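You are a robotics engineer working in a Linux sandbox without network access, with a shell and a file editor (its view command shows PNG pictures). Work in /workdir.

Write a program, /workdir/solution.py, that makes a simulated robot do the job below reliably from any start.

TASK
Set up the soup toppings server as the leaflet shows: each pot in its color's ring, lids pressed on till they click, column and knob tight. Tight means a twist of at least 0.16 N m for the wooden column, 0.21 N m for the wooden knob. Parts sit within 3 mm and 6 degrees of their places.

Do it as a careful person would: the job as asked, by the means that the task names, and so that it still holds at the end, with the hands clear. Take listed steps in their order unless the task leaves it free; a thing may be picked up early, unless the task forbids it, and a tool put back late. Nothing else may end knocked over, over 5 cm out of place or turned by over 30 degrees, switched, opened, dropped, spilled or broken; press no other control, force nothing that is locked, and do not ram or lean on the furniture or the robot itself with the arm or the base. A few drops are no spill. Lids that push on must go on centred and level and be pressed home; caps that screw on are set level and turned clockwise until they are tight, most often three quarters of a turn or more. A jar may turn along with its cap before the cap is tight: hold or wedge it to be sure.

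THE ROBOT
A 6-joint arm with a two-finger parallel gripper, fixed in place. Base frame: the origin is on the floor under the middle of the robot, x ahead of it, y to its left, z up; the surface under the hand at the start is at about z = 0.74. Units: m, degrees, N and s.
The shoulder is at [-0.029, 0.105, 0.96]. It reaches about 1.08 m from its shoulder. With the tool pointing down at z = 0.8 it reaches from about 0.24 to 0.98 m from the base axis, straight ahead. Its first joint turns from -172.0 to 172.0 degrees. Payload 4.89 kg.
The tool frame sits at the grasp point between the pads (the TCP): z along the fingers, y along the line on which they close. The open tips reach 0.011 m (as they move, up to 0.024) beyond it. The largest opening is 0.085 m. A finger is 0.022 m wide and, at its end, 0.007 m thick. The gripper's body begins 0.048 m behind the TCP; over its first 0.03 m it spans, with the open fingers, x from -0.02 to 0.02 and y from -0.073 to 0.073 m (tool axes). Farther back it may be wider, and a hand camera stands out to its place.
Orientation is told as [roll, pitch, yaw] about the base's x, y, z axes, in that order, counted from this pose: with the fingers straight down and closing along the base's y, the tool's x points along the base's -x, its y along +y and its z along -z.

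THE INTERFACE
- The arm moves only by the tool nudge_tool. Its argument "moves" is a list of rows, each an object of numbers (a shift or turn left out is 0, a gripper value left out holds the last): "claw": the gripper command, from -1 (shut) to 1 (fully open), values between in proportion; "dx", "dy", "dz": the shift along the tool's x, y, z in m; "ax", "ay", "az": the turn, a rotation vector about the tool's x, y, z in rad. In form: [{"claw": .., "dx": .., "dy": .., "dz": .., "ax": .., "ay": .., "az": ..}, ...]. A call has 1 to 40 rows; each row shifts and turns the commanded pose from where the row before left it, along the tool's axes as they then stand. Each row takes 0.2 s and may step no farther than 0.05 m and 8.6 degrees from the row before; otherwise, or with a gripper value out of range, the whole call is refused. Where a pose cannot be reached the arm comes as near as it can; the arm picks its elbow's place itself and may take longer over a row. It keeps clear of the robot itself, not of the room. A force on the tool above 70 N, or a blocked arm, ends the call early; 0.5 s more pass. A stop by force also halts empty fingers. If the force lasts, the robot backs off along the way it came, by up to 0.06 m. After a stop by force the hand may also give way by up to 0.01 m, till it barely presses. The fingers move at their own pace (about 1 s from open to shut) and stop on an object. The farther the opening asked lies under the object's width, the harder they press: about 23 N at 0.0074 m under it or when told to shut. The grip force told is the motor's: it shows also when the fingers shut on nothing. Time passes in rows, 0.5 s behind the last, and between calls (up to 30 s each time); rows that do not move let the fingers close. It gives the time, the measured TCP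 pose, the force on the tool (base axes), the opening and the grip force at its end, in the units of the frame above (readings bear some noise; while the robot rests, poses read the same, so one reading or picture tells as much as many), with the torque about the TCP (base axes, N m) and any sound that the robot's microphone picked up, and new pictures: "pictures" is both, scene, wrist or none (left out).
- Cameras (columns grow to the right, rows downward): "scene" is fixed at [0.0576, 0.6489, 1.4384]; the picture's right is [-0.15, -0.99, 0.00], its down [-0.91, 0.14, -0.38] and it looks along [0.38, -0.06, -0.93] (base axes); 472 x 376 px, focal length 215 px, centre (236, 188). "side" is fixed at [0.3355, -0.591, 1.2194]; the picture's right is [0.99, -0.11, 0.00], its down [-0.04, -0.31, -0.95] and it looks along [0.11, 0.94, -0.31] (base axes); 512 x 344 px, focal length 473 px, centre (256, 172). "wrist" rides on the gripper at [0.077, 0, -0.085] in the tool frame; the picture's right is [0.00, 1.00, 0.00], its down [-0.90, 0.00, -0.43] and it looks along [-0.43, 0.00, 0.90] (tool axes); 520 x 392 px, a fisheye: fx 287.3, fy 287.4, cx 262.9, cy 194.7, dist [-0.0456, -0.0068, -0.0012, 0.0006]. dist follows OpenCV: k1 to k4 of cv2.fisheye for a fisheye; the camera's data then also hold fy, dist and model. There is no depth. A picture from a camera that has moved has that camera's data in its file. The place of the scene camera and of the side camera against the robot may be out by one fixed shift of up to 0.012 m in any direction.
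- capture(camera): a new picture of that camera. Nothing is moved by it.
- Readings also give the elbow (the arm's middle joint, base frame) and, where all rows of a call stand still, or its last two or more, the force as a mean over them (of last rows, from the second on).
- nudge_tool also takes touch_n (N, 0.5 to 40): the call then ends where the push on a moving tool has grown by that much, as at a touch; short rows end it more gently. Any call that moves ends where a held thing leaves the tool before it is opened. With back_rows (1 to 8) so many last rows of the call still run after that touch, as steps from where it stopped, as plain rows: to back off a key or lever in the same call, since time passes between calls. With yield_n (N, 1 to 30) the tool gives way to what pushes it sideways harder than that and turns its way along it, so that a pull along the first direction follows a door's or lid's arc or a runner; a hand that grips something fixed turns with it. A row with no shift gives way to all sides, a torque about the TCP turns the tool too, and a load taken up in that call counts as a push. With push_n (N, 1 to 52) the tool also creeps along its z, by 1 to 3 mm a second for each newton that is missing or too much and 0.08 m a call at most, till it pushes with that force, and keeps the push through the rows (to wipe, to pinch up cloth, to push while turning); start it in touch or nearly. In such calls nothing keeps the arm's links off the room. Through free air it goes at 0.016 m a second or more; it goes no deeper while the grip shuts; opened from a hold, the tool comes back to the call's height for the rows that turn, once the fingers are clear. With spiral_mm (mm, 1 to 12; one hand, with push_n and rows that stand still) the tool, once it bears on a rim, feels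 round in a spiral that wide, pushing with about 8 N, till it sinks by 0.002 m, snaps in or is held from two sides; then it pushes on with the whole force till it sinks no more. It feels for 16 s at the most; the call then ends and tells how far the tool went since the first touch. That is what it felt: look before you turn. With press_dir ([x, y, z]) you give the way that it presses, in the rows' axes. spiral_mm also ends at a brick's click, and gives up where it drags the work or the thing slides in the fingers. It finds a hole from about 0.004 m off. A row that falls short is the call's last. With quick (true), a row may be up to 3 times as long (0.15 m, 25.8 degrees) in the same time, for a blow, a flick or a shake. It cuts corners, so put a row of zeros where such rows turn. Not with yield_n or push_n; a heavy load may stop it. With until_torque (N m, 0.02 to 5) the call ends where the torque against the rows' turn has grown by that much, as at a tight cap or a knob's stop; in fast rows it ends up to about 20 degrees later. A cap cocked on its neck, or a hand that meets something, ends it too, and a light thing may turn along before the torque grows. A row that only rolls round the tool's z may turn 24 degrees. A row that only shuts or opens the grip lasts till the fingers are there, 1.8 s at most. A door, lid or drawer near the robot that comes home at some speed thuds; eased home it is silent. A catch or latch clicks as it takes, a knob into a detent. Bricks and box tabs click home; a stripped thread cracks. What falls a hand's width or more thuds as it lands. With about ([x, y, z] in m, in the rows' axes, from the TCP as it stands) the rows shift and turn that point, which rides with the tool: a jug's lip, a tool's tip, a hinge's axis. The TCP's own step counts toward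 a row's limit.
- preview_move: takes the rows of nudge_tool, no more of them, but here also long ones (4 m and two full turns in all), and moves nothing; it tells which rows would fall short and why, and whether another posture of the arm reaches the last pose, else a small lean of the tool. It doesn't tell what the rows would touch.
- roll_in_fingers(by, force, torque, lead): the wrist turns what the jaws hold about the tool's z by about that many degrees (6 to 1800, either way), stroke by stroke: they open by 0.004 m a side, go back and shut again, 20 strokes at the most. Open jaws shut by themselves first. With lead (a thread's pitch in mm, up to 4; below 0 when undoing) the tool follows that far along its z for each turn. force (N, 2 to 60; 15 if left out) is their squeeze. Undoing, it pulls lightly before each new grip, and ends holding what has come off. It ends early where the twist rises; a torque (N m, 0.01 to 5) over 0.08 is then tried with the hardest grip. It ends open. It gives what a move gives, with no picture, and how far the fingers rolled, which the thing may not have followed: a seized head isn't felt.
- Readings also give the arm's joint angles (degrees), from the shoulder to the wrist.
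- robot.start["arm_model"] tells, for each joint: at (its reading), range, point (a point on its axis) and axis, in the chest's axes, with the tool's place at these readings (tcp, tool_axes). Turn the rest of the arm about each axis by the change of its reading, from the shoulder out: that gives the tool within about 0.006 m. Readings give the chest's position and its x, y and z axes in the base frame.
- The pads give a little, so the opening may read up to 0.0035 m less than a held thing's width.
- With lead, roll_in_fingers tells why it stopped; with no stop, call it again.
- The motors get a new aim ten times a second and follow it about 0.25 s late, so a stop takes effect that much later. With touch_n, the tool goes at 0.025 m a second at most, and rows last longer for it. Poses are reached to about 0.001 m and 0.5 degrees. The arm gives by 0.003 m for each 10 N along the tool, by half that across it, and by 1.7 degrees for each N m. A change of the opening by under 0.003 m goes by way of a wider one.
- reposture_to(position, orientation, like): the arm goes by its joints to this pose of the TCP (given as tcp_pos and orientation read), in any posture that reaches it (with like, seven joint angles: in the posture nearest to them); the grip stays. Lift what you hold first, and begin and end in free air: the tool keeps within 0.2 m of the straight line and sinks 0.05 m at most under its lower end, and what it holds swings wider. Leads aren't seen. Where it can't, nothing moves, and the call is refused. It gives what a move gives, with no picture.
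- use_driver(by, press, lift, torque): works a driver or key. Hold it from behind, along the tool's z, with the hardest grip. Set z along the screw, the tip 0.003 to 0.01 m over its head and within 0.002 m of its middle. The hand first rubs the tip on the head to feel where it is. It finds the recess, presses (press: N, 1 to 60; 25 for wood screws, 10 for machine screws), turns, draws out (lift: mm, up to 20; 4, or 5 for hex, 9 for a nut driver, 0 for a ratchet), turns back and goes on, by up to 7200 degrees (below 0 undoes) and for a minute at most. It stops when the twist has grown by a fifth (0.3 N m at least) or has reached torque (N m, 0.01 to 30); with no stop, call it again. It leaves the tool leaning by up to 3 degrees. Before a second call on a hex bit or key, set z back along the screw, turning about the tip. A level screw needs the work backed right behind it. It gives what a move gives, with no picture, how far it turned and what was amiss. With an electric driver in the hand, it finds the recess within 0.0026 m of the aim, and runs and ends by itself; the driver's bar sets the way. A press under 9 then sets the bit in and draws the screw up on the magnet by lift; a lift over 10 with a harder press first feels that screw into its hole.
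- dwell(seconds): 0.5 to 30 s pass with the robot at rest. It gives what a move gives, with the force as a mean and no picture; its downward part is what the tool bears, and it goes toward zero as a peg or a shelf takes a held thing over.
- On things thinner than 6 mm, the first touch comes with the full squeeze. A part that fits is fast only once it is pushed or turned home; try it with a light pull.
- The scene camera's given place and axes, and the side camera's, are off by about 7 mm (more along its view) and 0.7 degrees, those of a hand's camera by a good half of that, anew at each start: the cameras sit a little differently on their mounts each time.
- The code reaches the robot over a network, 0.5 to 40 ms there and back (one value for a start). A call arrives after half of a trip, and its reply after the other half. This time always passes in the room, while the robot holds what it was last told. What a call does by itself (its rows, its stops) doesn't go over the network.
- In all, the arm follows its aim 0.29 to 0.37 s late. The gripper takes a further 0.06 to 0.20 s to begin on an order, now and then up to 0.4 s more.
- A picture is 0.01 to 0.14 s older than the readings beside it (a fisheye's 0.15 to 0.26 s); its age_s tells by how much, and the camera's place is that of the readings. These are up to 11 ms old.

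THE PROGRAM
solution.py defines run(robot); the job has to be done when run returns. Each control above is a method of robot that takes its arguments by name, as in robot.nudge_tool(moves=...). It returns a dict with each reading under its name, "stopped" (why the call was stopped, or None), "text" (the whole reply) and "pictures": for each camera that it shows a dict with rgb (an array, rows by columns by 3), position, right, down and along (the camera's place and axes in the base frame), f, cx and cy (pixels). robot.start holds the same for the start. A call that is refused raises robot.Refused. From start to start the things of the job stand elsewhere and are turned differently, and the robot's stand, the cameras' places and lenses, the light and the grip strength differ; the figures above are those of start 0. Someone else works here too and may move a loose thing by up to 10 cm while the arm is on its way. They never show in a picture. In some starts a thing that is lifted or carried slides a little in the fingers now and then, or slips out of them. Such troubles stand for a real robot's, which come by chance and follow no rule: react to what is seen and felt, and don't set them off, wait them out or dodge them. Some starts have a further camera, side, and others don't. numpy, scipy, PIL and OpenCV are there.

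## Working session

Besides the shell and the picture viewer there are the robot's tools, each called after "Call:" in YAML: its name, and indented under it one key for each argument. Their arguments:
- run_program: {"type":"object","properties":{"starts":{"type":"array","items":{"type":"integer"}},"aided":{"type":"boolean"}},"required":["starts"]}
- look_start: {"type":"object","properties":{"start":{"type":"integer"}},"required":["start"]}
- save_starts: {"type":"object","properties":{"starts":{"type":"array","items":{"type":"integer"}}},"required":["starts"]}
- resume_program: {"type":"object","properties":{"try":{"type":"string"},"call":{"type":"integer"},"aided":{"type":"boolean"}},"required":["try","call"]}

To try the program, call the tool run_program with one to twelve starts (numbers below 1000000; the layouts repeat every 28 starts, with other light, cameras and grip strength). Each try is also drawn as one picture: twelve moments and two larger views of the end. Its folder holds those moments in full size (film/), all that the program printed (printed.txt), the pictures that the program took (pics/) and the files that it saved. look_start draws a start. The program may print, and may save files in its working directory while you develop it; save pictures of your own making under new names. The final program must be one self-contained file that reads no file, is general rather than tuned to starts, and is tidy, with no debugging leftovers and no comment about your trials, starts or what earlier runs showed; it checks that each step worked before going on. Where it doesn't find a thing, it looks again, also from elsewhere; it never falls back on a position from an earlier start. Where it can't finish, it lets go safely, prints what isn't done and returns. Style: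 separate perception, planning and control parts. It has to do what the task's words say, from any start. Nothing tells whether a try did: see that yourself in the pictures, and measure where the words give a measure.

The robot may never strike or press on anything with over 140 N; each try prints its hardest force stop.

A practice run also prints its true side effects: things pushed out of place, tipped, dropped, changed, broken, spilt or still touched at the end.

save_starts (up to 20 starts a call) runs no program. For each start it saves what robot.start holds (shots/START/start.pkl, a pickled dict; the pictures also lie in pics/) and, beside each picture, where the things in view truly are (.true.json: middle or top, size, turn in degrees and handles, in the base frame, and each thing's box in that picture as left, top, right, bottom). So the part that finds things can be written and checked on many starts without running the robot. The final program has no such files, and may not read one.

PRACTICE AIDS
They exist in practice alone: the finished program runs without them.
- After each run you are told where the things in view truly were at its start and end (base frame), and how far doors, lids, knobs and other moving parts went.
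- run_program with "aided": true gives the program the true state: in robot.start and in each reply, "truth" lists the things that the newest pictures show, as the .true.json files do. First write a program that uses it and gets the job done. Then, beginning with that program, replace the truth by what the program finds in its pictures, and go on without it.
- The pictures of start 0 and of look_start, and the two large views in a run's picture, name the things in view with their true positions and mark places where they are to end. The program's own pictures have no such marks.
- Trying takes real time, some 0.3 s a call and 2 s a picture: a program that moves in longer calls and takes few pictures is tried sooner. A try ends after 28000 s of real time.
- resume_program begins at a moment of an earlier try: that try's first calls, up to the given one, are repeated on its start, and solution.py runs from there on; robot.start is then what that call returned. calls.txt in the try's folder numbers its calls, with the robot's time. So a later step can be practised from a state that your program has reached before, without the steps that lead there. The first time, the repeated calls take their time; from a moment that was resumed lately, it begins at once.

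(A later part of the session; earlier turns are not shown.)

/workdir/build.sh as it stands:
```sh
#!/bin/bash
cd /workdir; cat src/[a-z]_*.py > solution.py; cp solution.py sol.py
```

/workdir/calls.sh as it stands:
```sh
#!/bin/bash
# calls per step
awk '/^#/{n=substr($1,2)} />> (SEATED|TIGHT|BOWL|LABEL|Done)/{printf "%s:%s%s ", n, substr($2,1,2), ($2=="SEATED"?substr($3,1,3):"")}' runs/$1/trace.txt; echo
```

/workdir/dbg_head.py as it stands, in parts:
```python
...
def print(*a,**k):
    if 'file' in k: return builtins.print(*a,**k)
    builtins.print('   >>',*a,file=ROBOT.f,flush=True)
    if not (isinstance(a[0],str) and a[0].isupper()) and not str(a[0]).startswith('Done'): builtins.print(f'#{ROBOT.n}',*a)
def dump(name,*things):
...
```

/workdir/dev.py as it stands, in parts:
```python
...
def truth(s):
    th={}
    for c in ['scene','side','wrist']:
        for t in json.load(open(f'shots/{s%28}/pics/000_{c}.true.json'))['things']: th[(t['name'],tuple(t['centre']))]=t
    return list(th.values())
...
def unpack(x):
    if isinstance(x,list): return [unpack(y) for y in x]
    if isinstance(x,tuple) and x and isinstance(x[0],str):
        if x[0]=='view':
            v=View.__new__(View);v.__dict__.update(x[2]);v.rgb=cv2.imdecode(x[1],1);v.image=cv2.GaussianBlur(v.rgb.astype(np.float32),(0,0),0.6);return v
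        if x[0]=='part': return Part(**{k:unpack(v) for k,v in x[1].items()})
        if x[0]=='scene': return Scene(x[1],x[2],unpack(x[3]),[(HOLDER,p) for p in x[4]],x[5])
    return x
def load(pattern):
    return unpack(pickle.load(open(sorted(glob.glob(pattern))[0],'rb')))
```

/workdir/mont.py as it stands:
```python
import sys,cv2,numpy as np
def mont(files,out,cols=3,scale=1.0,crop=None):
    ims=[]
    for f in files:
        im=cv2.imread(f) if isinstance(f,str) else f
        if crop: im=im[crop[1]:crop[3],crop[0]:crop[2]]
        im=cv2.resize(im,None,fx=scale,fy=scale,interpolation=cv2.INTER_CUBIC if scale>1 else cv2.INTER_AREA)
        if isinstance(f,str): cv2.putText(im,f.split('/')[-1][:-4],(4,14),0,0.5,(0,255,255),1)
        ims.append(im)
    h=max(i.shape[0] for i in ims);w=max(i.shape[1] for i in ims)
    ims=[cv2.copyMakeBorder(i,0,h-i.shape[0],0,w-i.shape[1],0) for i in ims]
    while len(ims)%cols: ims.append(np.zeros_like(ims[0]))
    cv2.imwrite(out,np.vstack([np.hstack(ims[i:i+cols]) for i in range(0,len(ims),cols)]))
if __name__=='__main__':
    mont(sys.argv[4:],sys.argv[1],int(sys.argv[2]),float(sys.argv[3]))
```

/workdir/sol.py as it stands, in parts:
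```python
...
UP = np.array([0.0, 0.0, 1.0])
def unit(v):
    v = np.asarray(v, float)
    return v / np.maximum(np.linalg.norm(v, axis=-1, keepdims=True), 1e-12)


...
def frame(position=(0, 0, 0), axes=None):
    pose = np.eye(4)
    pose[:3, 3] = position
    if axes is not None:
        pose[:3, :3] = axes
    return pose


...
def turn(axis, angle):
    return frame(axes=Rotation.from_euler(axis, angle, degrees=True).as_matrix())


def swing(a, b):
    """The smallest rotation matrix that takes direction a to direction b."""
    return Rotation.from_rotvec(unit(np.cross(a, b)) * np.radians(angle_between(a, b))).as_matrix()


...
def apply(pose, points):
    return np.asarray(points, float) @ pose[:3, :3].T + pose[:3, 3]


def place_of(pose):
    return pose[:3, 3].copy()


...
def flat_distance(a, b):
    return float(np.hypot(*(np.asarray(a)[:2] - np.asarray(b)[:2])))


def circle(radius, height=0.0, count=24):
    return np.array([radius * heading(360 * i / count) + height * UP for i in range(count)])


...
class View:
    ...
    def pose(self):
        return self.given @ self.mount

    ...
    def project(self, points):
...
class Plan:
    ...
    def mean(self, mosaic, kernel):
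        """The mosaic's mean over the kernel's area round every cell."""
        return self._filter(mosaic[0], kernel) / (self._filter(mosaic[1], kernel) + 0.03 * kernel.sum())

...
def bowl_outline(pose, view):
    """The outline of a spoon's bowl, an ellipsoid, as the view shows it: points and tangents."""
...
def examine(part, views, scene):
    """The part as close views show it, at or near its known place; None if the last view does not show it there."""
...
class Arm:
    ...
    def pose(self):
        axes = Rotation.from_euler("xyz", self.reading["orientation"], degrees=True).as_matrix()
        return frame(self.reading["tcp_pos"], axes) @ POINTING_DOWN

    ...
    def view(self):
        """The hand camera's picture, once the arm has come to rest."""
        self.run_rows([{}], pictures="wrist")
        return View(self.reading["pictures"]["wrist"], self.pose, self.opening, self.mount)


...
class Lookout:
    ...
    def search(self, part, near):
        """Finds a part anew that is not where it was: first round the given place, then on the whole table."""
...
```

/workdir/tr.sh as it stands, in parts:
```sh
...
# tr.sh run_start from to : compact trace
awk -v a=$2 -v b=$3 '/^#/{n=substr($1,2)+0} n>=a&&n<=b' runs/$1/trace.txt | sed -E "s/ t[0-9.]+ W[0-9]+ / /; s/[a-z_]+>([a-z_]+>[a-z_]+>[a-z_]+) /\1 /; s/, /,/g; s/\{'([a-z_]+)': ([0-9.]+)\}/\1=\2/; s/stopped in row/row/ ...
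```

```bash
cd /workdir; cat src/d_camera.py | head -260; cat variant.py
```

```text
# ======================================================================================
# Perception: cameras and edge fitting
# ======================================================================================

class View:
    """One picture with its camera. For the hand camera, mount corrects the camera's given pose."""

    def __init__(self, picture, tool=None, opening=None, mount=None):
        self.rgb = np.asarray(picture["rgb"])
        self.image = cv2.GaussianBlur(self.rgb.astype(np.float32), (0, 0), 0.6)
        axes = np.array([picture["right"], picture["down"], picture["along"]], float).T
        self.given = frame(picture["position"], Rotation.from_matrix(axes).as_matrix())
        self.mount = np.eye(4) if mount is None else mount
        self.focal = np.array([picture["f"], picture.get("fy", picture["f"])], float)
        self.centre = np.array([picture["cx"], picture["cy"]], float)
        self.dist = picture["dist"] if picture.get("model") == "fisheye" else None
        self.tool, self.opening = tool, opening

    def free(self):
        """The pixels that show the room, not the gripper or the lens's rim."""
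        rows, cols = self.rgb.shape[:2]
        pixels = np.mgrid[:rows:4, :cols:4][::-1].transpose(1, 2, 0) + 1.5
        free = self.in_picture(pixels, 2) & ~self.behind_gripper(self.eye + self.rays(pixels))
        free = cv2.erode(free.astype(np.float32), np.ones((3, 3)))
        return cv2.resize(free, (cols, rows), interpolation=cv2.INTER_NEAREST)

    def masked(self, solids):
        """This view without the pixels that the solids cover."""
        view = copy.copy(self)
        view.free = self.free.copy()
        for shape, pose in solids:
            pixels = self.project(apply(pose, shape.hull))
            if self.in_picture(pixels).any():
                cv2.fillConvexPoly(view.free, cv2.convexHull(pixels.astype(np.int32)), 0)
        return view

    def from_tool(self):
        """This view with the tool's frame in place of the base frame."""
        view = copy.copy(self)
        view.given, view.tool = inverse(self.tool) @ self.given, np.eye(4)
        return view

    @property
    def pose(self):
        return self.given @ self.mount

    @property
    def eye(self):
        return place_of(self.pose)

    def _bend(self, theta):
        square = theta * theta
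        k = self.dist
        return 1 + square * (k[0] + square * (k[1] + square * (k[2] + square * k[3])))

    def project(self, points):
        q = apply(inverse(self.pose), points)
        if self.dist is None:
            scale = 1 / np.maximum(q[..., 2], 1e-3)
        else:
            r = np.maximum(np.hypot(q[..., 0], q[..., 1]), 1e-9)
            theta = np.minimum(np.arctan2(r, q[..., 2]), 1.6)
            scale = theta * self._bend(theta) / r
        return self.centre + self.focal * q[..., :2] * scale[..., None]

    def rays(self, pixels):
        xy = (np.asarray(pixels, float) - self.centre) / self.focal
        if self.dist is None:
            depth = np.ones(xy.shape[:-1])
        else:
            bent = np.maximum(np.linalg.norm(xy, axis=-1), 1e-9)
            theta = bent
            for _ in range(8):
                theta = bent / self._bend(theta)
            depth = bent / np.tan(theta)
        return unit(np.concatenate([xy, depth[..., None]], axis=-1)) @ self.pose[:3, :3].T

    def on_level(self, pixels, z):
        """Where the pixels' rays meet the level plane at height z."""
        rays = self.rays(pixels)
        return self.eye + rays * ((z - self.eye[2]) / np.minimum(rays[..., 2:], -1e-3))

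    def in_picture(self, pixels, margin=4):
        rows, cols = self.rgb.shape[:2]
        inside = ((pixels >= margin) & (pixels <= (cols - 1 - margin, rows - 1 - margin))).all(axis=-1)
        if self.dist is not None:
            inside &= np.linalg.norm(pixels - self.centre, axis=-1) < 0.98 * self.focal[0] - margin
        return inside

    def behind_gripper(self, points):
        """Which points the gripper hides."""
        hidden = np.zeros(points.shape[:-1], bool)
        if self.tool is None:
            return hidden
        to_tool = inverse(self.tool)
        eye = apply(to_tool, self.eye)
        spans = apply(to_tool, points) - eye
        spans = np.where(np.abs(spans) < 1e-9, 1e-9, spans)
        for low, high in gripper_boxes(self.opening):
            a, b = (low - eye) / spans, (high - eye) / spans
            enter, leave = np.minimum(a, b).max(axis=-1), np.maximum(a, b).min(axis=-1)
            hidden |= (enter < leave) & (enter < 1) & (leave > 0)
        return hidden

    def shows(self, points, margin=4):
        return self.in_picture(self.project(points), margin) & ~self.behind_gripper(points)

    def sample(self, pixels, image=None):
        """The picture's values at any array of pixel positions."""
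        image = self.image if image is None else image
        flat = pixels.reshape(-1, 2).astype(np.float32)
        grid = np.zeros((len(flat) // 1024 + 1, 1024, 2), np.float32)
        grid.reshape(-1, 2)[:len(flat)] = flat
        values = cv2.remap(image, grid, None, cv2.INTER_LINEAR, borderMode=cv2.BORDER_REPLICATE)
        return values.reshape((-1,) + image.shape[2:])[:len(flat)].reshape(pixels.shape[:-1] + image.shape[2:])


def visible_edges(body, pose, view, others=(), spacing=0.002):
    """The edge points of a body (shapes with their poses in it) that the view shows, with tangents."""
    solids = solids_of(body, pose)
    points, tangents, outward = [], [], []
    for shape, where in solids:
        if shape.rims or shape.sides:
            p, t, n = shape.edges(apply(inverse(where), view.eye), spacing)
            points.append(apply(where, p))
            tangents.append(t @ where[:3, :3].T)
            outward.append(n @ where[:3, :3].T)
    points, tangents, outward = map(np.concatenate, (points, tangents, outward))
    keep = view.shows(points)
    lifted = points + 0.0005 * outward
    for shape, where in solids + list(others):
        back = inverse(where)
        keep[keep] = ~shape.hides(apply(back, lifted[keep]), apply(back, view.eye))
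    return points[keep], tangents[keep]


class EdgeProbe:
    """The colour edges that cross the normals of a body's projected outline in one view."""

    STEP = 0.5

    def __init__(self, view, points, tangents, reach, contrast):
        self.view, self.points = view, points
        pixels = view.project(points)
        along = unit(view.project(points + 1e-4 * tangents) - pixels)
        normals = along[:, ::-1] * (1, -1)
        # Pixels that an edge moves along its normal for each metre that its point moves.
        self.gain = np.stack([np.sum((view.project(points + 1e-4 * axis) - pixels) * normals, axis=1)
                              for axis in np.eye(3)], axis=1) / 1e-4
        self.steps = np.arange(-reach, reach + self.STEP / 2, self.STEP)
        wide = np.arange(-reach - 1, reach + 1 + self.STEP / 2, self.STEP)
        line = pixels[:, None] + wide[None, :, None] * normals[:, None]
        left, middle, right = (view.sample(line + side * along[:, None]) for side in (-1.2, 0, 1.2))
        mean = (left + middle + right) / 3
        light = np.sqrt(np.clip(mean[:, 1:-1].mean(axis=2), 30, None) / 120)
        across = np.linalg.norm(mean[:, 2:] - mean[:, :-2], axis=2) / light
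        askew = np.linalg.norm(right - left, axis=2)[:, 1:-1] / 2.4 / light
        a, b, c = across[:, :-2], across[:, 1:-1], across[:, 2:]
        peak = (b >= a) & (b > c)
        self.offsets = self.steps + self.STEP * np.where(peak, (a - c) / np.minimum(a - 2 * b + c, -1e-6) / 2, 0)
        clear = np.maximum(b - 1.5 * askew[:, 1:-1], 0)
        self.strength = np.where(peak, clear ** 2 / (clear ** 2 + contrast ** 2), 0)
        self.strength *= np.sqrt(b / np.maximum(b.max(axis=1, keepdims=True), 1e-6)) * 0.5 + 0.5

    def pull(self, offsets, blur):
        """Toward which offset each point is drawn from its present one, and how firmly."""
        weights = self.strength * np.exp(-0.5 * ((self.offsets - offsets[:, None]) / blur) ** 2)
        total = weights.sum(axis=1)
        return (weights * self.offsets).sum(axis=1) / (total + 1e-9), total / (total + 0.25)

    def support(self, offsets, blur):
        """The mean edge strength for each row of candidate offsets."""
        kernel = np.exp(-0.5 * ((self.offsets[:, None] - self.steps[None, :, None]) / blur) ** 2)
        table = (kernel * self.strength[:, None]).max(axis=2)
        index = np.round((offsets - self.steps[0]) / self.STEP).astype(int)
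        inside = (index >= 0) & (index < len(self.steps))
        return (table[np.arange(len(table)), np.clip(index, 0, len(self.steps) - 1)] * inside).sum(axis=-1)


def nudged(pose, change):
    """The pose shifted by change[:3] and turned about its origin by the rotation vector change[3:]."""
    return frame(place_of(pose) + change[:3], Rotation.from_rotvec(change[3:]).as_matrix() @ pose[:3, :3])


def edge_probes(body, pose, views, reach, others=(), contrast=10.0, spacing=0.002):
    probes = []
    for view in views:
        points, tangents = visible_edges(body, pose, view, others, spacing)
        if len(points) > 3:
            probes.append(EdgeProbe(view, points, tangents, reach, contrast))
    return probes


def edge_score(body, pose, views, blur=0.9, **options):
    """The share of the body's outline that lies on edges of the pictures."""
    probes = edge_probes(body, pose, views, np.ceil(2 * blur + 1), **options)
    total = sum(len(p.points) for p in probes)
    return sum(p.support(np.zeros(len(p.points)), blur) for p in probes) / max(total, 30)


def fit_edges(body, pose, views, spread, blurs=(2.5, 1.5, 1.0, 0.7), mount_spread=None, prior=None, **options):
    """Moves the body onto the pictures' edges; returns its pose.

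    spread is how far the pose may be from the prior: x, y, z in metres, then the turns about them
    in degrees. With mount_spread (metres, degrees) the views' camera mount is fitted too.
    """
    sigma = np.r_[spread[:3], np.radians(spread[3:])]
    if mount_spread is not None:
        sigma = np.r_[sigma, [mount_spread[0]] * 3, [np.radians(mount_spread[1])] * 3]
    stiffness = 1 / np.maximum(sigma, 1e-7) ** 2
    prior = pose if prior is None else prior
    for blur in blurs:
        probes = edge_probes(body, pose, views, np.ceil(2.5 * blur + 1), **options)
        if not probes:
            break
        jacobians = []
        for p in probes:
            columns = [p.gain, np.cross(p.points - place_of(pose), p.gain)]
            if mount_spread is not None:
                axes = p.view.given[:3, :3]
                columns += [-p.gain @ axes, -np.cross(p.points - p.view.eye, p.gain) @ axes]
            jacobians.append(np.hstack(columns))
        away = np.r_[place_of(pose) - place_of(prior), Rotation.from_matrix(pose[:3, :3] @ prior[:3, :3].T).as_rotvec()]
        if mount_spread is not None:
            mount = views[0].mount
            away = np.r_[away, place_of(mount), Rotation.from_matrix(mount[:3, :3]).as_rotvec()]
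        change = np.zeros(len(sigma))
        for _ in range(10):
            normal, right = np.diag(stiffness), -stiffness * away
            for p, jacobian in zip(probes, jacobians):
                target, weight = p.pull(jacobian @ change, blur)
                weighted = jacobian.T * weight / (2.0 + blur ** 2)
                normal, right = normal + weighted @ jacobian, right + weighted @ target
            change = np.linalg.solve(normal, right)
        pose = nudged(pose, change[:6])
        if mount_spread is not None:
            mount = nudged(views[0].mount, change[6:])
            for view in views:
                view.mount = mount
    return pose


def slide_search(body, pose, views, span, step=0.001, axes=np.eye(3)[:2], blur=1.2, **options):
    """The body's pose after the best shift along the given axes, each by up to span."""
    nearest = min(np.linalg.norm(view.eye - place_of(pose)) / view.focal[0] for view in views)
    probes = edge_probes(body, pose, views, np.ceil(1.5 * span / nearest + 2), **options)
    ticks = np.arange(-span, span + step / 2, step)
    shifts = np.array(list(itertools.product(ticks, repeat=len(axes)))) @ axes
    if not probes:
        return pose
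    score = sum(p.support(shifts @ p.gain.T, blur) for p in probes)
    return moved(pose, shifts[np.argmax(score)])

import os
def _steps(self):
    here=np.round(self.arm.robot.start['tcp_pos'],3); builtins.print('cwd',os.getcwd())
    v=VARIANT.get(STARTS[np.argmin(np.linalg.norm(HOMES-here,axis=1))],'C')
    def few_pots():
        def ring_of(pot): return RING_PLACES[list(HUES).index(pot.colour)]
        for _ in range(2):
            pot=self.easiest('pot',ring_of); self.install(pot,ring_of(pot)); self.face_ahead(pot,ring_of(pot),self.read_seated_pot)
            seat=inverse(self.scene.server)@raised(pot.pose,LID_SEAT)
            self.install(self.easiest('lid',lambda _:seat),seat)
    all=_all_steps(self)
    return dict(A=[all[0],('few',few_pots)],B=[all[0]]+all[3:6],C=[all[0],all[6]])[v]
_all_steps=Assembly.steps
Assembly.steps=_steps
```

```bash
cd /workdir; for s in 2 13 14 18 20 21 22 23 25 26; do echo -n "$s: "; ./calls.sh 017_start$s; done; grep -n "GRIP column" -A22 runs/017_start14/trace.txt | sed -E "s/ t[0-9.]+ W[0-9]+ / /" | cut -c1-210 | head -60
```

```text
2: 35:Do 55:SEgre 59:LA 83:SEblu 87:LA 111:SEred 115:LA 123:SEred 127:LA 146:SEpur 150:LA 175:SEyel 179:LA 197:SEora 201:LA 201:Do 219:SElid 244:SElid 268:SElid 308:SElid 333:SElid 358:SElid 358:Do 
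13: 35:Do 59:SEred 63:LA 85:SEgre 89:LA 129:SEblu 133:LA 141:SEblu 145:LA 166:SEpur 170:LA 194:SEora 198:LA 218:SEyel 222:LA 230:SEyel 234:LA 234:Do 252:SElid 270:SElid 289:SElid 311:SElid 331:SElid 356:SElid 356:Do 434:TI 437:SEcol 437:Do 473:SEdis 473:Do 611:TI 614:SEkno 614:Do 639:SEspo 641:SEspo 643:SEspo 647:BO 651:SEspo 655:BO 677:SEspo 681:BO 705:SEspo 709:BO 709:Do 
14: 35:Do 54:SEora 58:LA 87:SEgre 91:LA 115:SEpur 119:LA 151:SEred 155:LA 175:SEyel 179:LA 187:SEyel 191:LA 199:SEyel 203:LA 211:SEyel 215:LA 223:SEyel 244:SEblu 248:LA 248:Do 269:SElid 289:SElid 308:SElid 332:SElid 352:SElid 372:SElid 372:Do 
18: 37:Do 59:SEred 63:LA 94:SEora 98:LA 142:SEgre 146:LA 154:SEgre 158:LA 178:SEpur 182:LA 207:SEyel 211:LA 231:SEblu 235:LA 243:SEblu 247:LA 247:Do 267:SElid 292:SElid 316:SElid 337:SElid 358:SElid 382:SElid 382:Do 
20: 35:Do 57:SEyel 65:LA 73:SEyel 77:LA 85:SEyel 89:LA 114:SEgre 118:LA 142:SEora 146:LA 177:SEred 181:LA 206:SEpur 210:LA 231:SEblu 235:LA 243:SEblu 247:LA 247:Do 271:SElid 295:SElid 317:SElid 341:SElid 365:SElid 390:SElid 390:Do 489:TI 492:SEcol 492:Do 520:SEdis 520:Do 709:TI 712:SEkno 712:Do 733:SEspo 737:BO 741:SEspo 745:BO 749:SEspo 753:BO 757:SEspo 761:BO 782:SEspo 787:BO 795:SEspo 799:BO 808:SEspo 812:BO 831:SEspo 835:BO 835:Do 
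21: 35:Do 57:SEgre 61:LA 86:SEblu 90:LA 98:SEblu 102:LA 126:SEpur 130:LA 150:SEred 154:LA 162:SEred 166:LA 217:SEyel 221:LA 229:SEyel 233:LA 284:SEora 288:LA 296:SEora 300:LA 300:Do 325:SElid 343:SElid 368:SElid 389:SElid 413:SElid 439:SElid 439:Do 521:TI 524:SEcol 524:Do 557:SEdis 557:Do 773:TI 776:SEkno 776:Do 795:SEspo 799:BO 803:SEspo 807:BO 829:SEspo 833:BO 841:SEspo 845:BO 853:SEspo 855:SEspo 857:SEspo 
22: 35:Do 58:SEred 62:LA 86:SEpur 90:LA 109:SEyel 113:LA 121:SEyel 125:LA 133:SEyel 137:LA 177:SEblu 181:LA 189:SEblu 193:LA 217:SEgre 221:LA 245:SEora 249:LA 249:Do 267:SElid 287:SElid 311:SElid 330:SElid 349:SElid 367:SElid 367:Do 
23: 35:Do 87:SEred 91:LA 117:SEgre 121:LA 141:SEyel 145:LA 169:SEblu 173:LA 208:SEora 212:LA 261:SEpur 269:LA 277:SEpur 281:LA 281:Do 305:SElid 329:SElid 353:SElid 376:SElid 400:SElid 424:SElid 424:Do 
25: 35:Do 59:SEpur 63:LA 87:SEora 91:LA 113:SEyel 117:LA 138:SEblu 142:LA 160:SEgre 164:LA 172:SEgre 176:LA 218:SEred 222:LA 222:Do 241:SElid 288:SElid 307:SElid 325:SElid 343:SElid 362:SElid 362:Do 424:TI 427:SEcol 427:Do 453:SEdis 453:Do 648:TI 651:SEkno 651:Do 671:SEspo 675:BO 679:SEspo 683:BO 707:SEspo 711:BO 720:SEspo 724:BO 748:SEspo 750:SEspo 754:BO 754:Do 
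26: 55:Do 79:SEred 83:LA 126:SEyel 130:LA 139:SEyel 143:LA 167:SEblu 171:LA 180:SEblu 184:LA 207:SEora 211:LA 235:SEpur 239:LA 382:SEgre 384:SEgre 392:LA 400:SEgre 404:LA 412:SEgre 416:LA 416:Do 440:SElid 461:SElid 481:SElid 501:SElid 521:SElid 546:SElid 546:Do 638:TI 641:SEcol 641:Do 682:SEdis 682:Do 881:TI 997:TI 1000:SEkno 1000:Do 1025:SEspo 1027:SEspo 1031:BO 1035:SEspo 1039:BO 1043:SEspo 1047:BO 1051:SEspo 1055:BO 1059:SEspo 1061:SEspo 1063:SEspo 1085:SEspo 1110:SEspo 1114:BO 1139:SEspo 1143:BO 1143:Do 
467:   >> GRIP column cost 0.6 pitch 0 open 0.038 turn 100
468-#373 inspect>look_from>travel>move r19  [0.6993, 0.2496, 0.9586] [0.2, 0.1, 149.8] F[-0.5, -0.2, -0.5] T[0.02, 0.01, 0.03] w0.0608   
469-#374 take>inspect>look_from>view r1  [0.6992, 0.2497, 0.9588] [0.2, 0.1, 149.8] F[0.11, 0.44, 0.01] T[0.0, 0.02, -0.01] w0.0608 PIC  
470-#375 inspect>look_from>travel>move r4  [0.7374, 0.3122, 0.9171] [-0.1, 0.2, 150.3] F[-0.9, -0.3, 0.1] T[0.01, 0.02, -0.04] w0.0608   
471-#376 take>inspect>look_from>view r1  [0.7374, 0.312, 0.9172] [-0.2, 0.2, 150.3] F[-0.29, -0.24, -0.12] T[0.02, 0.01, -0.03] w0.0608 PIC  
472-   >> EXAMINE column [0.7358 0.3112 0.7475] [ 0.  -0.   0.6] t0 m0.78
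473:   >> GRIP column cost 0.1 pitch 0 open 0.038 turn 80
474-#377 take>grasp>travel>move r4  [0.7357, 0.3105, 0.9182] [-0.1, 0.1, 169.8] F[-0.3, 0.5, 0.3] T[0.0, 0.0, 0.0] w0.0379   
475-#378 pick_up>take>grasp>move r15 {'touch_n': 3} [0.7351, 0.3115, 0.8523] [0.4, -0.2, 169.8] F[0.4, -0.1, -0.2] T[-0.01, 0.0, 0.0] w0.0379   
476-#379 take>grasp>settle>move r2 {'touch_n': 4} [0.7361, 0.3107, 0.8481] [0.0, 0.1, 170.3] F[0.1, -0.3, 1.1] T[0.01, 0.01, 0.01] w0.0379   
477-#380 pick_up>take>grasp>set_opening r1  [0.736, 0.3109, 0.8482] [-0.3, -0.3, 170.3] F[-0.1, -0.04, 0.03] T[-0.01, 0.0, 0.0] w0.0249   
478-#381 pick_up>take>lift>move r4  [0.7351, 0.3115, 0.8834] [-0.4, -0.3, 170.3] F[-0.1, -0.5, -0.2] T[-0.01, -0.03, -0.02] w0.0249   
479-#382 hover>look_from>travel>move r12  [0.4531, 0.5068, 0.9353] [0.2, 0.1, -157.9] F[0.4, 0.5, -1.1] T[-0.01, 0.01, -0.02] w0.0249   
480-#383 hover>look_from>travel>move r3  [0.4529, 0.5048, 0.8982] [0.2, 0.1, -157.4] F[0.2, 0.1, 0.0] T[0.01, 0.0, 0.0] w0.0249   
481-#384 set_in>hover>look_from>view r1  [0.453, 0.5048, 0.8984] [0.1, 0.1, -157.4] F[-0.05, 0.01, -0.56] T[-0.01, 0.02, 0.01] w0.0249 PIC  
482-   >> HOLD column [ 1.9  0.3 -3.6] 1.2 m0.60
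483-   >> SERVER [-0.1 -0.  -0. ] -0.09 0.63
484-#385 insert>aim_at>settle>move r4 {'touch_n': 5} [0.451, 0.5044, 0.8711] [-0.6, 1.1, -157.4] F[-0.7, 0.7, -0.2] T[-0.01, 0.03, 0.0] w0.0249   
485-#386 insert>aim_at>settle>slide r1 {'touch_n': 5} [0.4506, 0.5039, 0.871] [-0.6, 1.3, -157.4] F[1.0, 0.3, -0.4] T[0.08, -0.08, 0.0] w0.0249   
486-#387 insert>aim_at>settle>slide r1 {'touch_n': 5} [0.4502, 0.5033, 0.8718] [-0.6, 1.4, -157.4] F[1.8, 1.0, -0.8] T[0.07, -0.15, -0.03] w0.0249   
487-#388 insert>aim_at>settle>slide r1 {'touch_n': 5} [0.4502, 0.5033, 0.8719] [-0.6, 1.4, -157.4] F[1.6, 0.3, -0.9] T[0.03, -0.17, -0.01] w0.0249   
488-#389 insert>aim_at>settle>slide r1 {'touch_n': 5} [0.4493, 0.5034, 0.8718] [-0.4, 1.4, -157.4] F[2.9, -0.5, 0.0] T[-0.03, -0.21, 0.0] w0.0249   
489-#390 install>set_in>insert>force r0 {'seconds': 0.8} [0.4492, 0.5035, 0.8717] [-0.5, 1.4, -157.4] F[1.92, -0.24, -0.4] T[0.0, -0.21, -0.01] w0.0249   
490-#391 set_in>insert>sink>slide r9 {'touch_n': 3.0} [0.4504, 0.5044, 0.8664] [-0.5, 1.2, -157.3] F[3.3, 3.4, -2.1] T[-0.06, 0.03, 0.05] w0.0249  stopped in row 4: touch 
491-#392 stack>install>set_in>insert r3 {'push_n': 8, 'spiral_mm': 3} [0.4506, 0.5047, 0.8662] [-0.1, 1.1, -157.4] F[0.77, 1.91, 7.63] T[0.07, -0.05, -0.01] w0.0249  stopped in row 3: it sank and bears again, o
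492-#393 insert>aim_at>settle>move r2 {'touch_n': 5} [0.4505, 0.5045, 0.8662] [-0.3, 1.0, -157.4] F[0.4, 0.4, -1.0] T[0.0, 0.05, 0.03] w0.0249  stopped in row 2: touch 
493-#394 install>set_in>insert>force r0 {'seconds': 0.8} [0.4505, 0.5045, 0.8662] [-0.3, 1.0, -157.4] F[-0.38, -0.2, -0.21] T[0.0, 0.07, 0.02] w0.0249   
494-#395 set_in>insert>sink>slide r6 {'touch_n': 3.0} [0.4505, 0.5045, 0.8662] [-0.3, 1.1, -157.3] F[-0.2, -0.4, 0.2] T[-0.04, 0.05, 0.0] w0.0249  stopped in row 3: touch 
495-#396 stack>install>set_in>insert r3 {'push_n': 8, 'spiral_mm': 3} [0.4505, 0.5047, 0.8661] [0.0, 1.0, -157.4] F[-1.29, -1.04, 7.47] T[-0.05, -0.01, 0.02] w0.0249  stopped in row 3: it sank and bears again, 
```

```bash
cd /workdir; cat dev.py | head -80; ls runs/017_start13 | grep -v "^d0" ; ls runs/017_start*/d*_bowl.pkl | wc -l; grep -h "BOWL\|face_ahead>roll\|GRIP spoon" runs/017_start{13,20,25,26}/trace.txt | cut -c1-150
```

```text
from sol import *
import pickle, json, glob
from mont import mont
R0=np.diag([-1.,1,-1])
def toolpose(r): return frame(r['tcp_pos'],Rotation.from_euler('xyz',r['orientation'],degrees=True).as_matrix()@R0)
def mkview(r,mount=None): return View(r['pictures']['wrist'],toolpose(r),r['gripper_width'],mount)
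def overlay(view,items,scale=3,size=None,others=(),centre=None):
    im=cv2.resize(view.rgb[:,:,::-1],None,fx=scale,fy=scale,interpolation=cv2.INTER_CUBIC)
    allp=[]
    for body,pose in items:
        p,_=visible_edges(body,pose,view,others,0.002)
        uv=(view.project(p)+0.5)*scale-0.5; allp.append(uv)
        for u in uv: cv2.circle(im,(int(u[0]*16),int(u[1]*16)),10,(255,255,0),-1,cv2.LINE_AA,4)
    if size:
        allp=np.concatenate(allp)
        c=(allp.min(0)+allp.max(0))/2 if len(allp) else (view.project(place_of(items[0][1]))*scale)
        if centre is not None: c=view.project(np.array(centre,float))*scale
        M=np.float32([[1,0,int(size/2-c[0])],[0,1,int(size/2-c[1])]])
        im=cv2.warpAffine(im,M,(size,size))
    return im
def fit_dims(make,x0,views,sig,blurs=(2,1.5,1,0.7,0.7),**kw):
    """make(x)->(body,pose). dims through numeric derivative of unfiltered edge points"""
    x=np.array(x0,float);sig=np.array(sig,float)
    for blur in blurs:
        N=np.diag(1/sig**2);data=[]
        body,pose=make(x)
        for v in views:
            p,t=visible_edges(body,pose,v,(),0.0015)
            if len(p)<4: continue
            pr=EdgeProbe(v,p,t,np.ceil(2.5*blur+1),kw.get('contrast',10))
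            def allpts(b,po):
                return np.concatenate([apply(po@l,s.edges(apply(inverse(po@l),v.eye),0.0015)[0]) for s,l in b if s.rims or s.sides])
            from scipy.spatial import cKDTree
            J=[]
            for i in range(len(x)):
                y=x.copy();y[i]+=1e-3;q=allpts(*make(y));_,j=cKDTree(q).query(p)
                J.append(np.clip(np.sum((q[j]-p)*pr.gain,1)/1e-3,-10,10))
            data.append((pr,np.array(J).T))
        ch=np.zeros(len(x))
        for _ in range(15):
            A=N.copy();b=-(x-x0)/sig**2
            for pr,J in data:
                t,w=pr.pull(J@ch,blur);A+=(J.T*w)@J/2;b+=(J.T*w)@t/2
            ch=np.linalg.solve(A,b)
        x=x+ch
    return x,np.sqrt(np.diag(np.linalg.inv(A)))
def truth(s):
    th={}
    for c in ['scene','side','wrist']:
        for t in json.load(open(f'shots/{s%28}/pics/000_{c}.true.json'))['things']: th[(t['name'],tuple(t['centre']))]=t
    return list(th.values())
SURV=[1,2,3,4,5,6,7,8,9,10,11,12,15,16,19,21]
def survey(s,mount=None):
    log=pickle.load(open(glob.glob(f'runs/01[12]_start{s}/log.pkl')[0],'rb'))
    return [mkview(d,mount) for n,k,d in log if d.get('pictures')]
def tpose(t):
    return shift(*t['centre'])@turn('z',t['yaw'])
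def tserver(s):
    t=[t for t in truth(s) if 'server' in t['name']][0]
    return shift(*t['centre'][:2],.762)@turn('z',t['yaw'])
def mstr(m): return f"{np.round(m[:3,3]*1000,1)} {np.round(np.degrees(Rotation.from_matrix(m[:3,:3]).as_rotvec()),2)}"
np.set_printoptions(suppress=True,linewidth=200,precision=4)
def unpack(x):
    if isinstance(x,list): return [unpack(y) for y in x]
    if isinstance(x,tuple) and x and isinstance(x[0],str):
        if x[0]=='view':
            v=View.__new__(View);v.__dict__.update(x[2]);v.rgb=cv2.imdecode(x[1],1);v.image=cv2.GaussianBlur(v.rgb.astype(np.float32),(0,0),0.6);return v
        if x[0]=='part': return Part(**{k:unpack(v) for k,v in x[1].items()})
        if x[0]=='scene': return Scene(x[1],x[2],unpack(x[3]),[(HOLDER,p) for p in x[4]],x[5])
    return x
def load(pattern):
    return unpack(pickle.load(open(sorted(glob.glob(pattern))[0],'rb')))
calls.txt
film
film.png
pics
printed.txt
solution.py
trace.txt
27
#138 t278.4 W602 set_pots>face_ahead>roll r1  [0.5001, 0.4419, 0.8108] [0.2, 0.2, -126.6] F[0.0, 0.5, -0.1] T[-0.02, -0.02, 0.02] w0.0496   
#227 t457.1 W840 set_pots>face_ahead>roll r1  [0.3731, 0.3707, 0.811] [-0.1, 0.3, -77.1] F[0.2, 0.1, -0.5] T[-0.01, -0.02, -0.02] w0.0492   
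   >> GRIP spoon cost 5.6 pitch 32 open 0.032 turn 0
   >> GRIP spoon cost 5.6 pitch 32 open 0.032 turn 0
   >> BOWL 6.0 0.36 [0.486  0.3219 0.762 ] -145
   >> BOWL -2.0 0.34 [0.4834 0.3202 0.762 ] -153
   >> GRIP spoon cost 0.8 pitch 0 open 0.032 turn 0
   >> GRIP spoon cost 0.4 pitch 0 open 0.032 turn 0
   >> BOWL 8.0 0.29 [0.4869 0.4901 0.762 ] -143
   >> GRIP spoon cost 0.9 pitch 0 open 0.032 turn 0
   >> GRIP spoon cost 0.4 pitch 0 open 0.032 turn 0
   >> BOWL -4.0 0.29 [0.3379 0.4066 0.762 ] -155
#70 t170.3 W428 set_pots>face_ahead>roll r5  [0.4987, 0.4208, 0.8115] [0.4, -0.1, 59.7] F[-0.2, 0.4, -0.9] T[-0.01, -0.02, -0.03] w0.0496   
#82 t192.1 W455 set_pots>face_ahead>roll r1  [0.4991, 0.4211, 0.8102] [-0.1, -0.2, 106.8] F[0.4, 0.5, -0.3] T[0.03, 0.0, -0.01] w0.05   
#240 t498.1 W875 set_pots>face_ahead>roll r2  [0.4103, 0.3049, 0.8107] [-0.1, -0.1, 136.2] F[-0.1, -0.2, 0.2] T[0.03, 0.01, -0.02] w0.0496   
   >> GRIP spoon cost 5.5 pitch 32 open 0.032 turn 0
   >> GRIP spoon cost 5.7 pitch 32 open 0.032 turn 0
   >> BOWL 6.0 0.35 [0.376  0.4217 0.7622] 59
   >> BOWL 22.0 0.3 [0.3757 0.4185 0.7622] 75
   >> BOWL 6.0 0.38 [0.3749 0.4206 0.7622] 59
   >> BOWL -10.0 0.27 [0.3725 0.415  0.7622] 43
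   >> GRIP spoon cost 0.6 pitch 0 open 0.032 turn 0
   >> GRIP spoon cost 0.9 pitch 0 open 0.032 turn 0
   >> BOWL 4.0 0.36 [0.4399 0.2642 0.7622] 57
#792 t1367.0 W2338 set_spoons>face_ahead>roll r1  [0.441, 0.2634, 0.8438] [-0.2, 0.4, 52.9] F[-2.0, 0.0, 0.2] T[-0.01, 0.11, -0.02] w0.0089   
   >> BOWL 6.0 0.33 [0.4405 0.2646 0.7622] 59
#805 t1385.2 W2360 set_spoons>face_ahead>roll r1  [0.4405, 0.2637, 0.8439] [-0.2, 0.1, 52.8] F[-0.3, 0.1, -0.2] T[-0.03, 0.02, -0.04] w0.0088   
   >> BOWL 0.0 0.35 [0.4403 0.2648 0.7622] 53
   >> GRIP spoon cost 0.6 pitch 0 open 0.032 turn 0
   >> GRIP spoon cost 0.9 pitch 0 open 0.032 turn 0
   >> BOWL -2.0 0.32 [0.544  0.4011 0.7622] 51
#169 t366.1 W705 set_pots>face_ahead>roll r1  [0.5318, 0.443, 0.8103] [-0.1, -0.4, 50.9] F[-0.1, -0.7, -0.2] T[0.02, -0.03, -0.02] w0.0496   
   >> GRIP spoon cost 5.5 pitch 32 open 0.032 turn 0
   >> GRIP spoon cost 5.4 pitch 32 open 0.032 turn 0
   >> BOWL 8.0 0.31 [0.5349 0.492  0.762 ] -40
   >> BOWL -4.0 0.28 [0.5337 0.4912 0.762 ] -52
   >> GRIP spoon cost 0.2 pitch 0 open 0.032 turn 0
   >> GRIP spoon cost 0.3 pitch 0 open 0.032 turn 0
   >> BOWL 4.0 0.34 [0.3718 0.453  0.762 ] -44
#717 t1273.1 W2044 set_spoons>face_ahead>roll r1  [0.3708, 0.4529, 0.8445] [-0.3, 0.1, -47.8] F[0.4, -0.1, 0.1] T[0.01, -0.01, 0.01] w0.009   
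   >> BOWL -2.0 0.34 [0.3691 0.4548 0.762 ] -50
   >> GRIP spoon cost 0.3 pitch 0 open 0.032 turn 0
   >> GRIP spoon cost 0.3 pitch 0 open 0.032 turn 0
   >> BOWL -4.0 0.28 [0.48   0.3321 0.762 ] -52
#136 t292.2 W549 set_pots>face_ahead>roll r1  [0.4952, 0.5974, 0.8103] [0.1, -0.1, -174.0] F[0.1, 0.5, 0.5] T[0.03, 0.03, -0.01] w0.0501   
#177 t383.0 W666 set_pots>face_ahead>roll r1  [0.5918, 0.4882, 0.8096] [0.4, -0.2, 156.6] F[0.4, -0.3, 0.1] T[0.0, 0.02, -0.01] w0.0496   
#397 t724.2 W1108 set_pots>face_ahead>roll r7  [0.4716, 0.5287, 0.8102] [0.2, -0.4, -126.0] F[-0.7, -4.1, -1.0] T[-0.15, 0.04, 0.05] w0.0498   
#409 t755.1 W1141 set_pots>face_ahead>roll r1  [0.472, 0.528, 0.8096] [-0.2, 0.4, -94.4] F[0.7, 0.4, 1.1] T[0.0, 0.0, 0.0] w0.0495   
   >> GRIP spoon cost 6.8 pitch 32 open 0.032 turn 0
   >> GRIP spoon cost 7.6 pitch 32 open 0.032 turn 0
   >> BOWL 8.0 0.36 [0.4712 0.4765 0.762 ] 140
   >> BOWL 10.0 0.33 [0.4721 0.4757 0.762 ] 142
   >> BOWL 10.0 0.35 [0.4713 0.4775 0.762 ] 142
   >> BOWL 20.0 0.35 [0.4762 0.4782 0.762 ] 152
   >> GRIP spoon cost 5.3 pitch 32 open 0.032 turn 0
   >> GRIP spoon cost 5.2 pitch 32 open 0.032 turn 0
   >> GRIP spoon cost 0.8 pitch 0 open 0.032 turn 0
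   >> GRIP spoon cost 0.7 pitch 0 open 0.032 turn 0
   >> BOWL 2.0 0.24 [0.6352 0.5128 0.762 ] 134
   >> GRIP spoon cost 0.6 pitch 0 open 0.032 turn 0
   >> GRIP spoon cost 0.7 pitch 0 open 0.032 turn 0
   >> BOWL -2.0 0.3 [0.524  0.6391 0.762 ] 130
```

```bash
cd /workdir; cat mont.py; cat > t_b2.py <<'E'
from dev import *
fs=sorted(glob.glob('runs/017_start13/d*_bowl.pkl'))+sorted(glob.glob('runs/017_start26/d*_bowl.pkl'))[:2]
rows=[]
for f in fs:
    spoon,seat,views=load(f)
    ims=[]
    for v in views:
        sc=6
        im=cv2.resize(v.rgb[:,:,::-1],None,fx=sc,fy=sc,interpolation=cv2.INTER_CUBIC)
        p,_=bowl_outline(seat,v)
        uv=(v.project(p)+.5)*sc-.5
        for u in uv: cv2.circle(im,(int(u[0]),int(u[1])),1,(255,255,0),-1)
        c=uv.mean(0); M=np.float32([[1,0,int(150-c[0])],[0,1,int(200-c[1])]])
        ims.append(cv2.warpAffine(im,M,(300,400)))
    rows.append(np.vstack(ims))
cv2.imwrite('v/b2.png',np.hstack(rows))
E
python3 t_b2.py
```

```text
import sys,cv2,numpy as np
def mont(files,out,cols=3,scale=1.0,crop=None):
    ims=[]
    for f in files:
        im=cv2.imread(f) if isinstance(f,str) else f
        if crop: im=im[crop[1]:crop[3],crop[0]:crop[2]]
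        im=cv2.resize(im,None,fx=scale,fy=scale,interpolation=cv2.INTER_CUBIC if scale>1 else cv2.INTER_AREA)
        if isinstance(f,str): cv2.putText(im,f.split('/')[-1][:-4],(4,14),0,0.5,(0,255,255),1)
        ims.append(im)
    h=max(i.shape[0] for i in ims);w=max(i.shape[1] for i in ims)
    ims=[cv2.copyMakeBorder(i,0,h-i.shape[0],0,w-i.shape[1],0) for i in ims]
    while len(ims)%cols: ims.append(np.zeros_like(ims[0]))
    cv2.imwrite(out,np.vstack([np.hstack(ims[i:i+cols]) for i in range(0,len(ims),cols)]))
if __name__=='__main__':
    mont(sys.argv[4:],sys.argv[1],int(sys.argv[2]),float(sys.argv[3]))
```

View /workdir/v/b2.png

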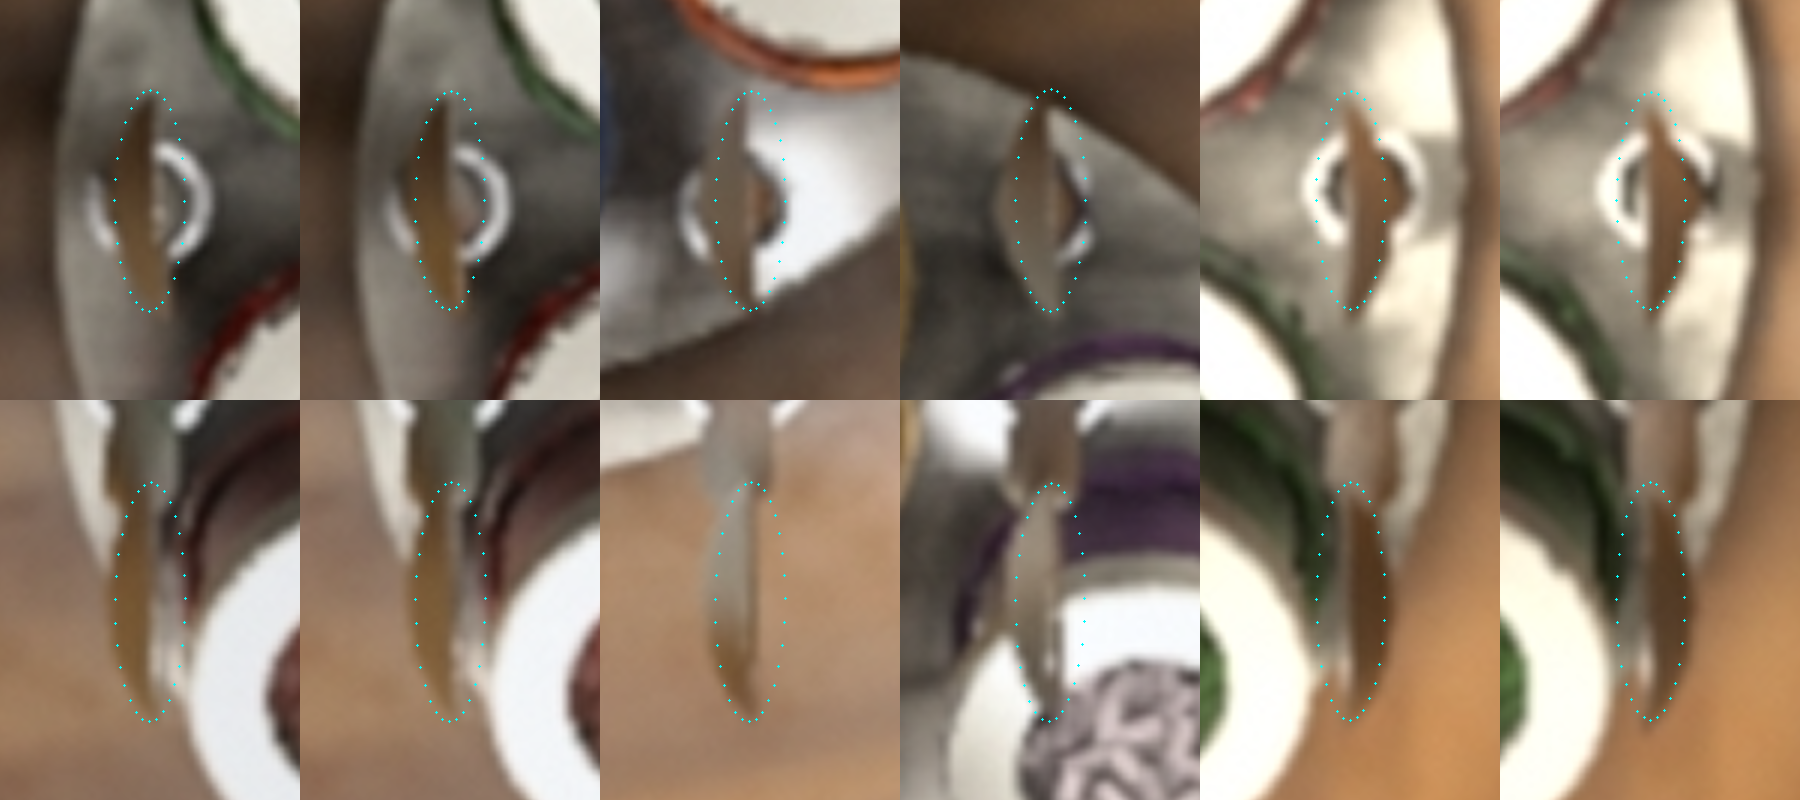

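```bash
cd /workdir; cat > t_b3.py <<'E'
from dev import *
import sol, re
from scipy.optimize import minimize
def outline(pose,view,C,R):
    axes, centre = pose[:3, :3] * R, apply(pose, C)
    eye = np.linalg.solve(axes, view.eye - centre)
    ring = circle(1.0, count=32) @ swing(UP, eye).T
    back = ring[ring[:,1]<0]
    rim = circle(1.0,count=32)[:,[0,2,1]]
    rim = rim[((rim@eye>0)|(eye[1]>0))&(rim[:,2]>-0.9)]
    back=back[back[:,2]>-0.9]
    return np.r_[back,rim]@axes.T+centre, unit(np.r_[np.cross(eye,back),np.cross([0,1,0],rim)]@axes.T)
data=[]
for f in sorted(glob.glob('runs/01[4-7]_start*/d*_examine.pkl')):
    raw=pickle.load(open(f,'rb'))
    if raw[0][1]['kind']!='spoon' or not raw[0][1]['in_holder']: continue
    s=int(re.search(r'start(\d+)',f).group(1))
    part,views,scene=unpack(raw)
    ts=[t for t in truth(s) if 'spoon' in t['name'] and 'holder' not in t['name'] and flat_distance(t['centre'],place_of(part.pose))<0.006]
    if not ts: continue
    seen=examine(part,views,scene)
    if seen is None: continue
    data.append((f,frame(place_of(seen.pose),turn('z',ts[0]['yaw'])[:3,:3]),views))
print(len(data))
pickle.dump([(f,p) for f,p,v in data],open('v/spoon_poses.pkl','wb'))
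ims=[]
C,R=np.array([0,-0.001,0.1007]),np.array([0.0112,0.0045,0.0155])
for f,p,views in data[:48:3]:
    for v in views:
        sc=6
        im=cv2.resize(v.rgb[:,:,::-1],None,fx=sc,fy=sc,interpolation=cv2.INTER_CUBIC)
        q,_=outline(p,v,C,R)
        uv=(v.project(q)+.5)*sc-.5
        for u in uv: cv2.circle(im,(int(u[0]),int(u[1])),1,(255,255,0),-1)
        c=uv.mean(0); M=np.float32([[1,0,int(125-c[0])],[0,1,int(140-c[1])]])
        ims.append(cv2.warpAffine(im,M,(250,280)))
mont(ims[:21],'v/b3.png',7)
E
./build.sh; time python3 t_b3.py
```

```text
28
real	0m30.312s
user	0m29.150s
sys	0m0.889s
```

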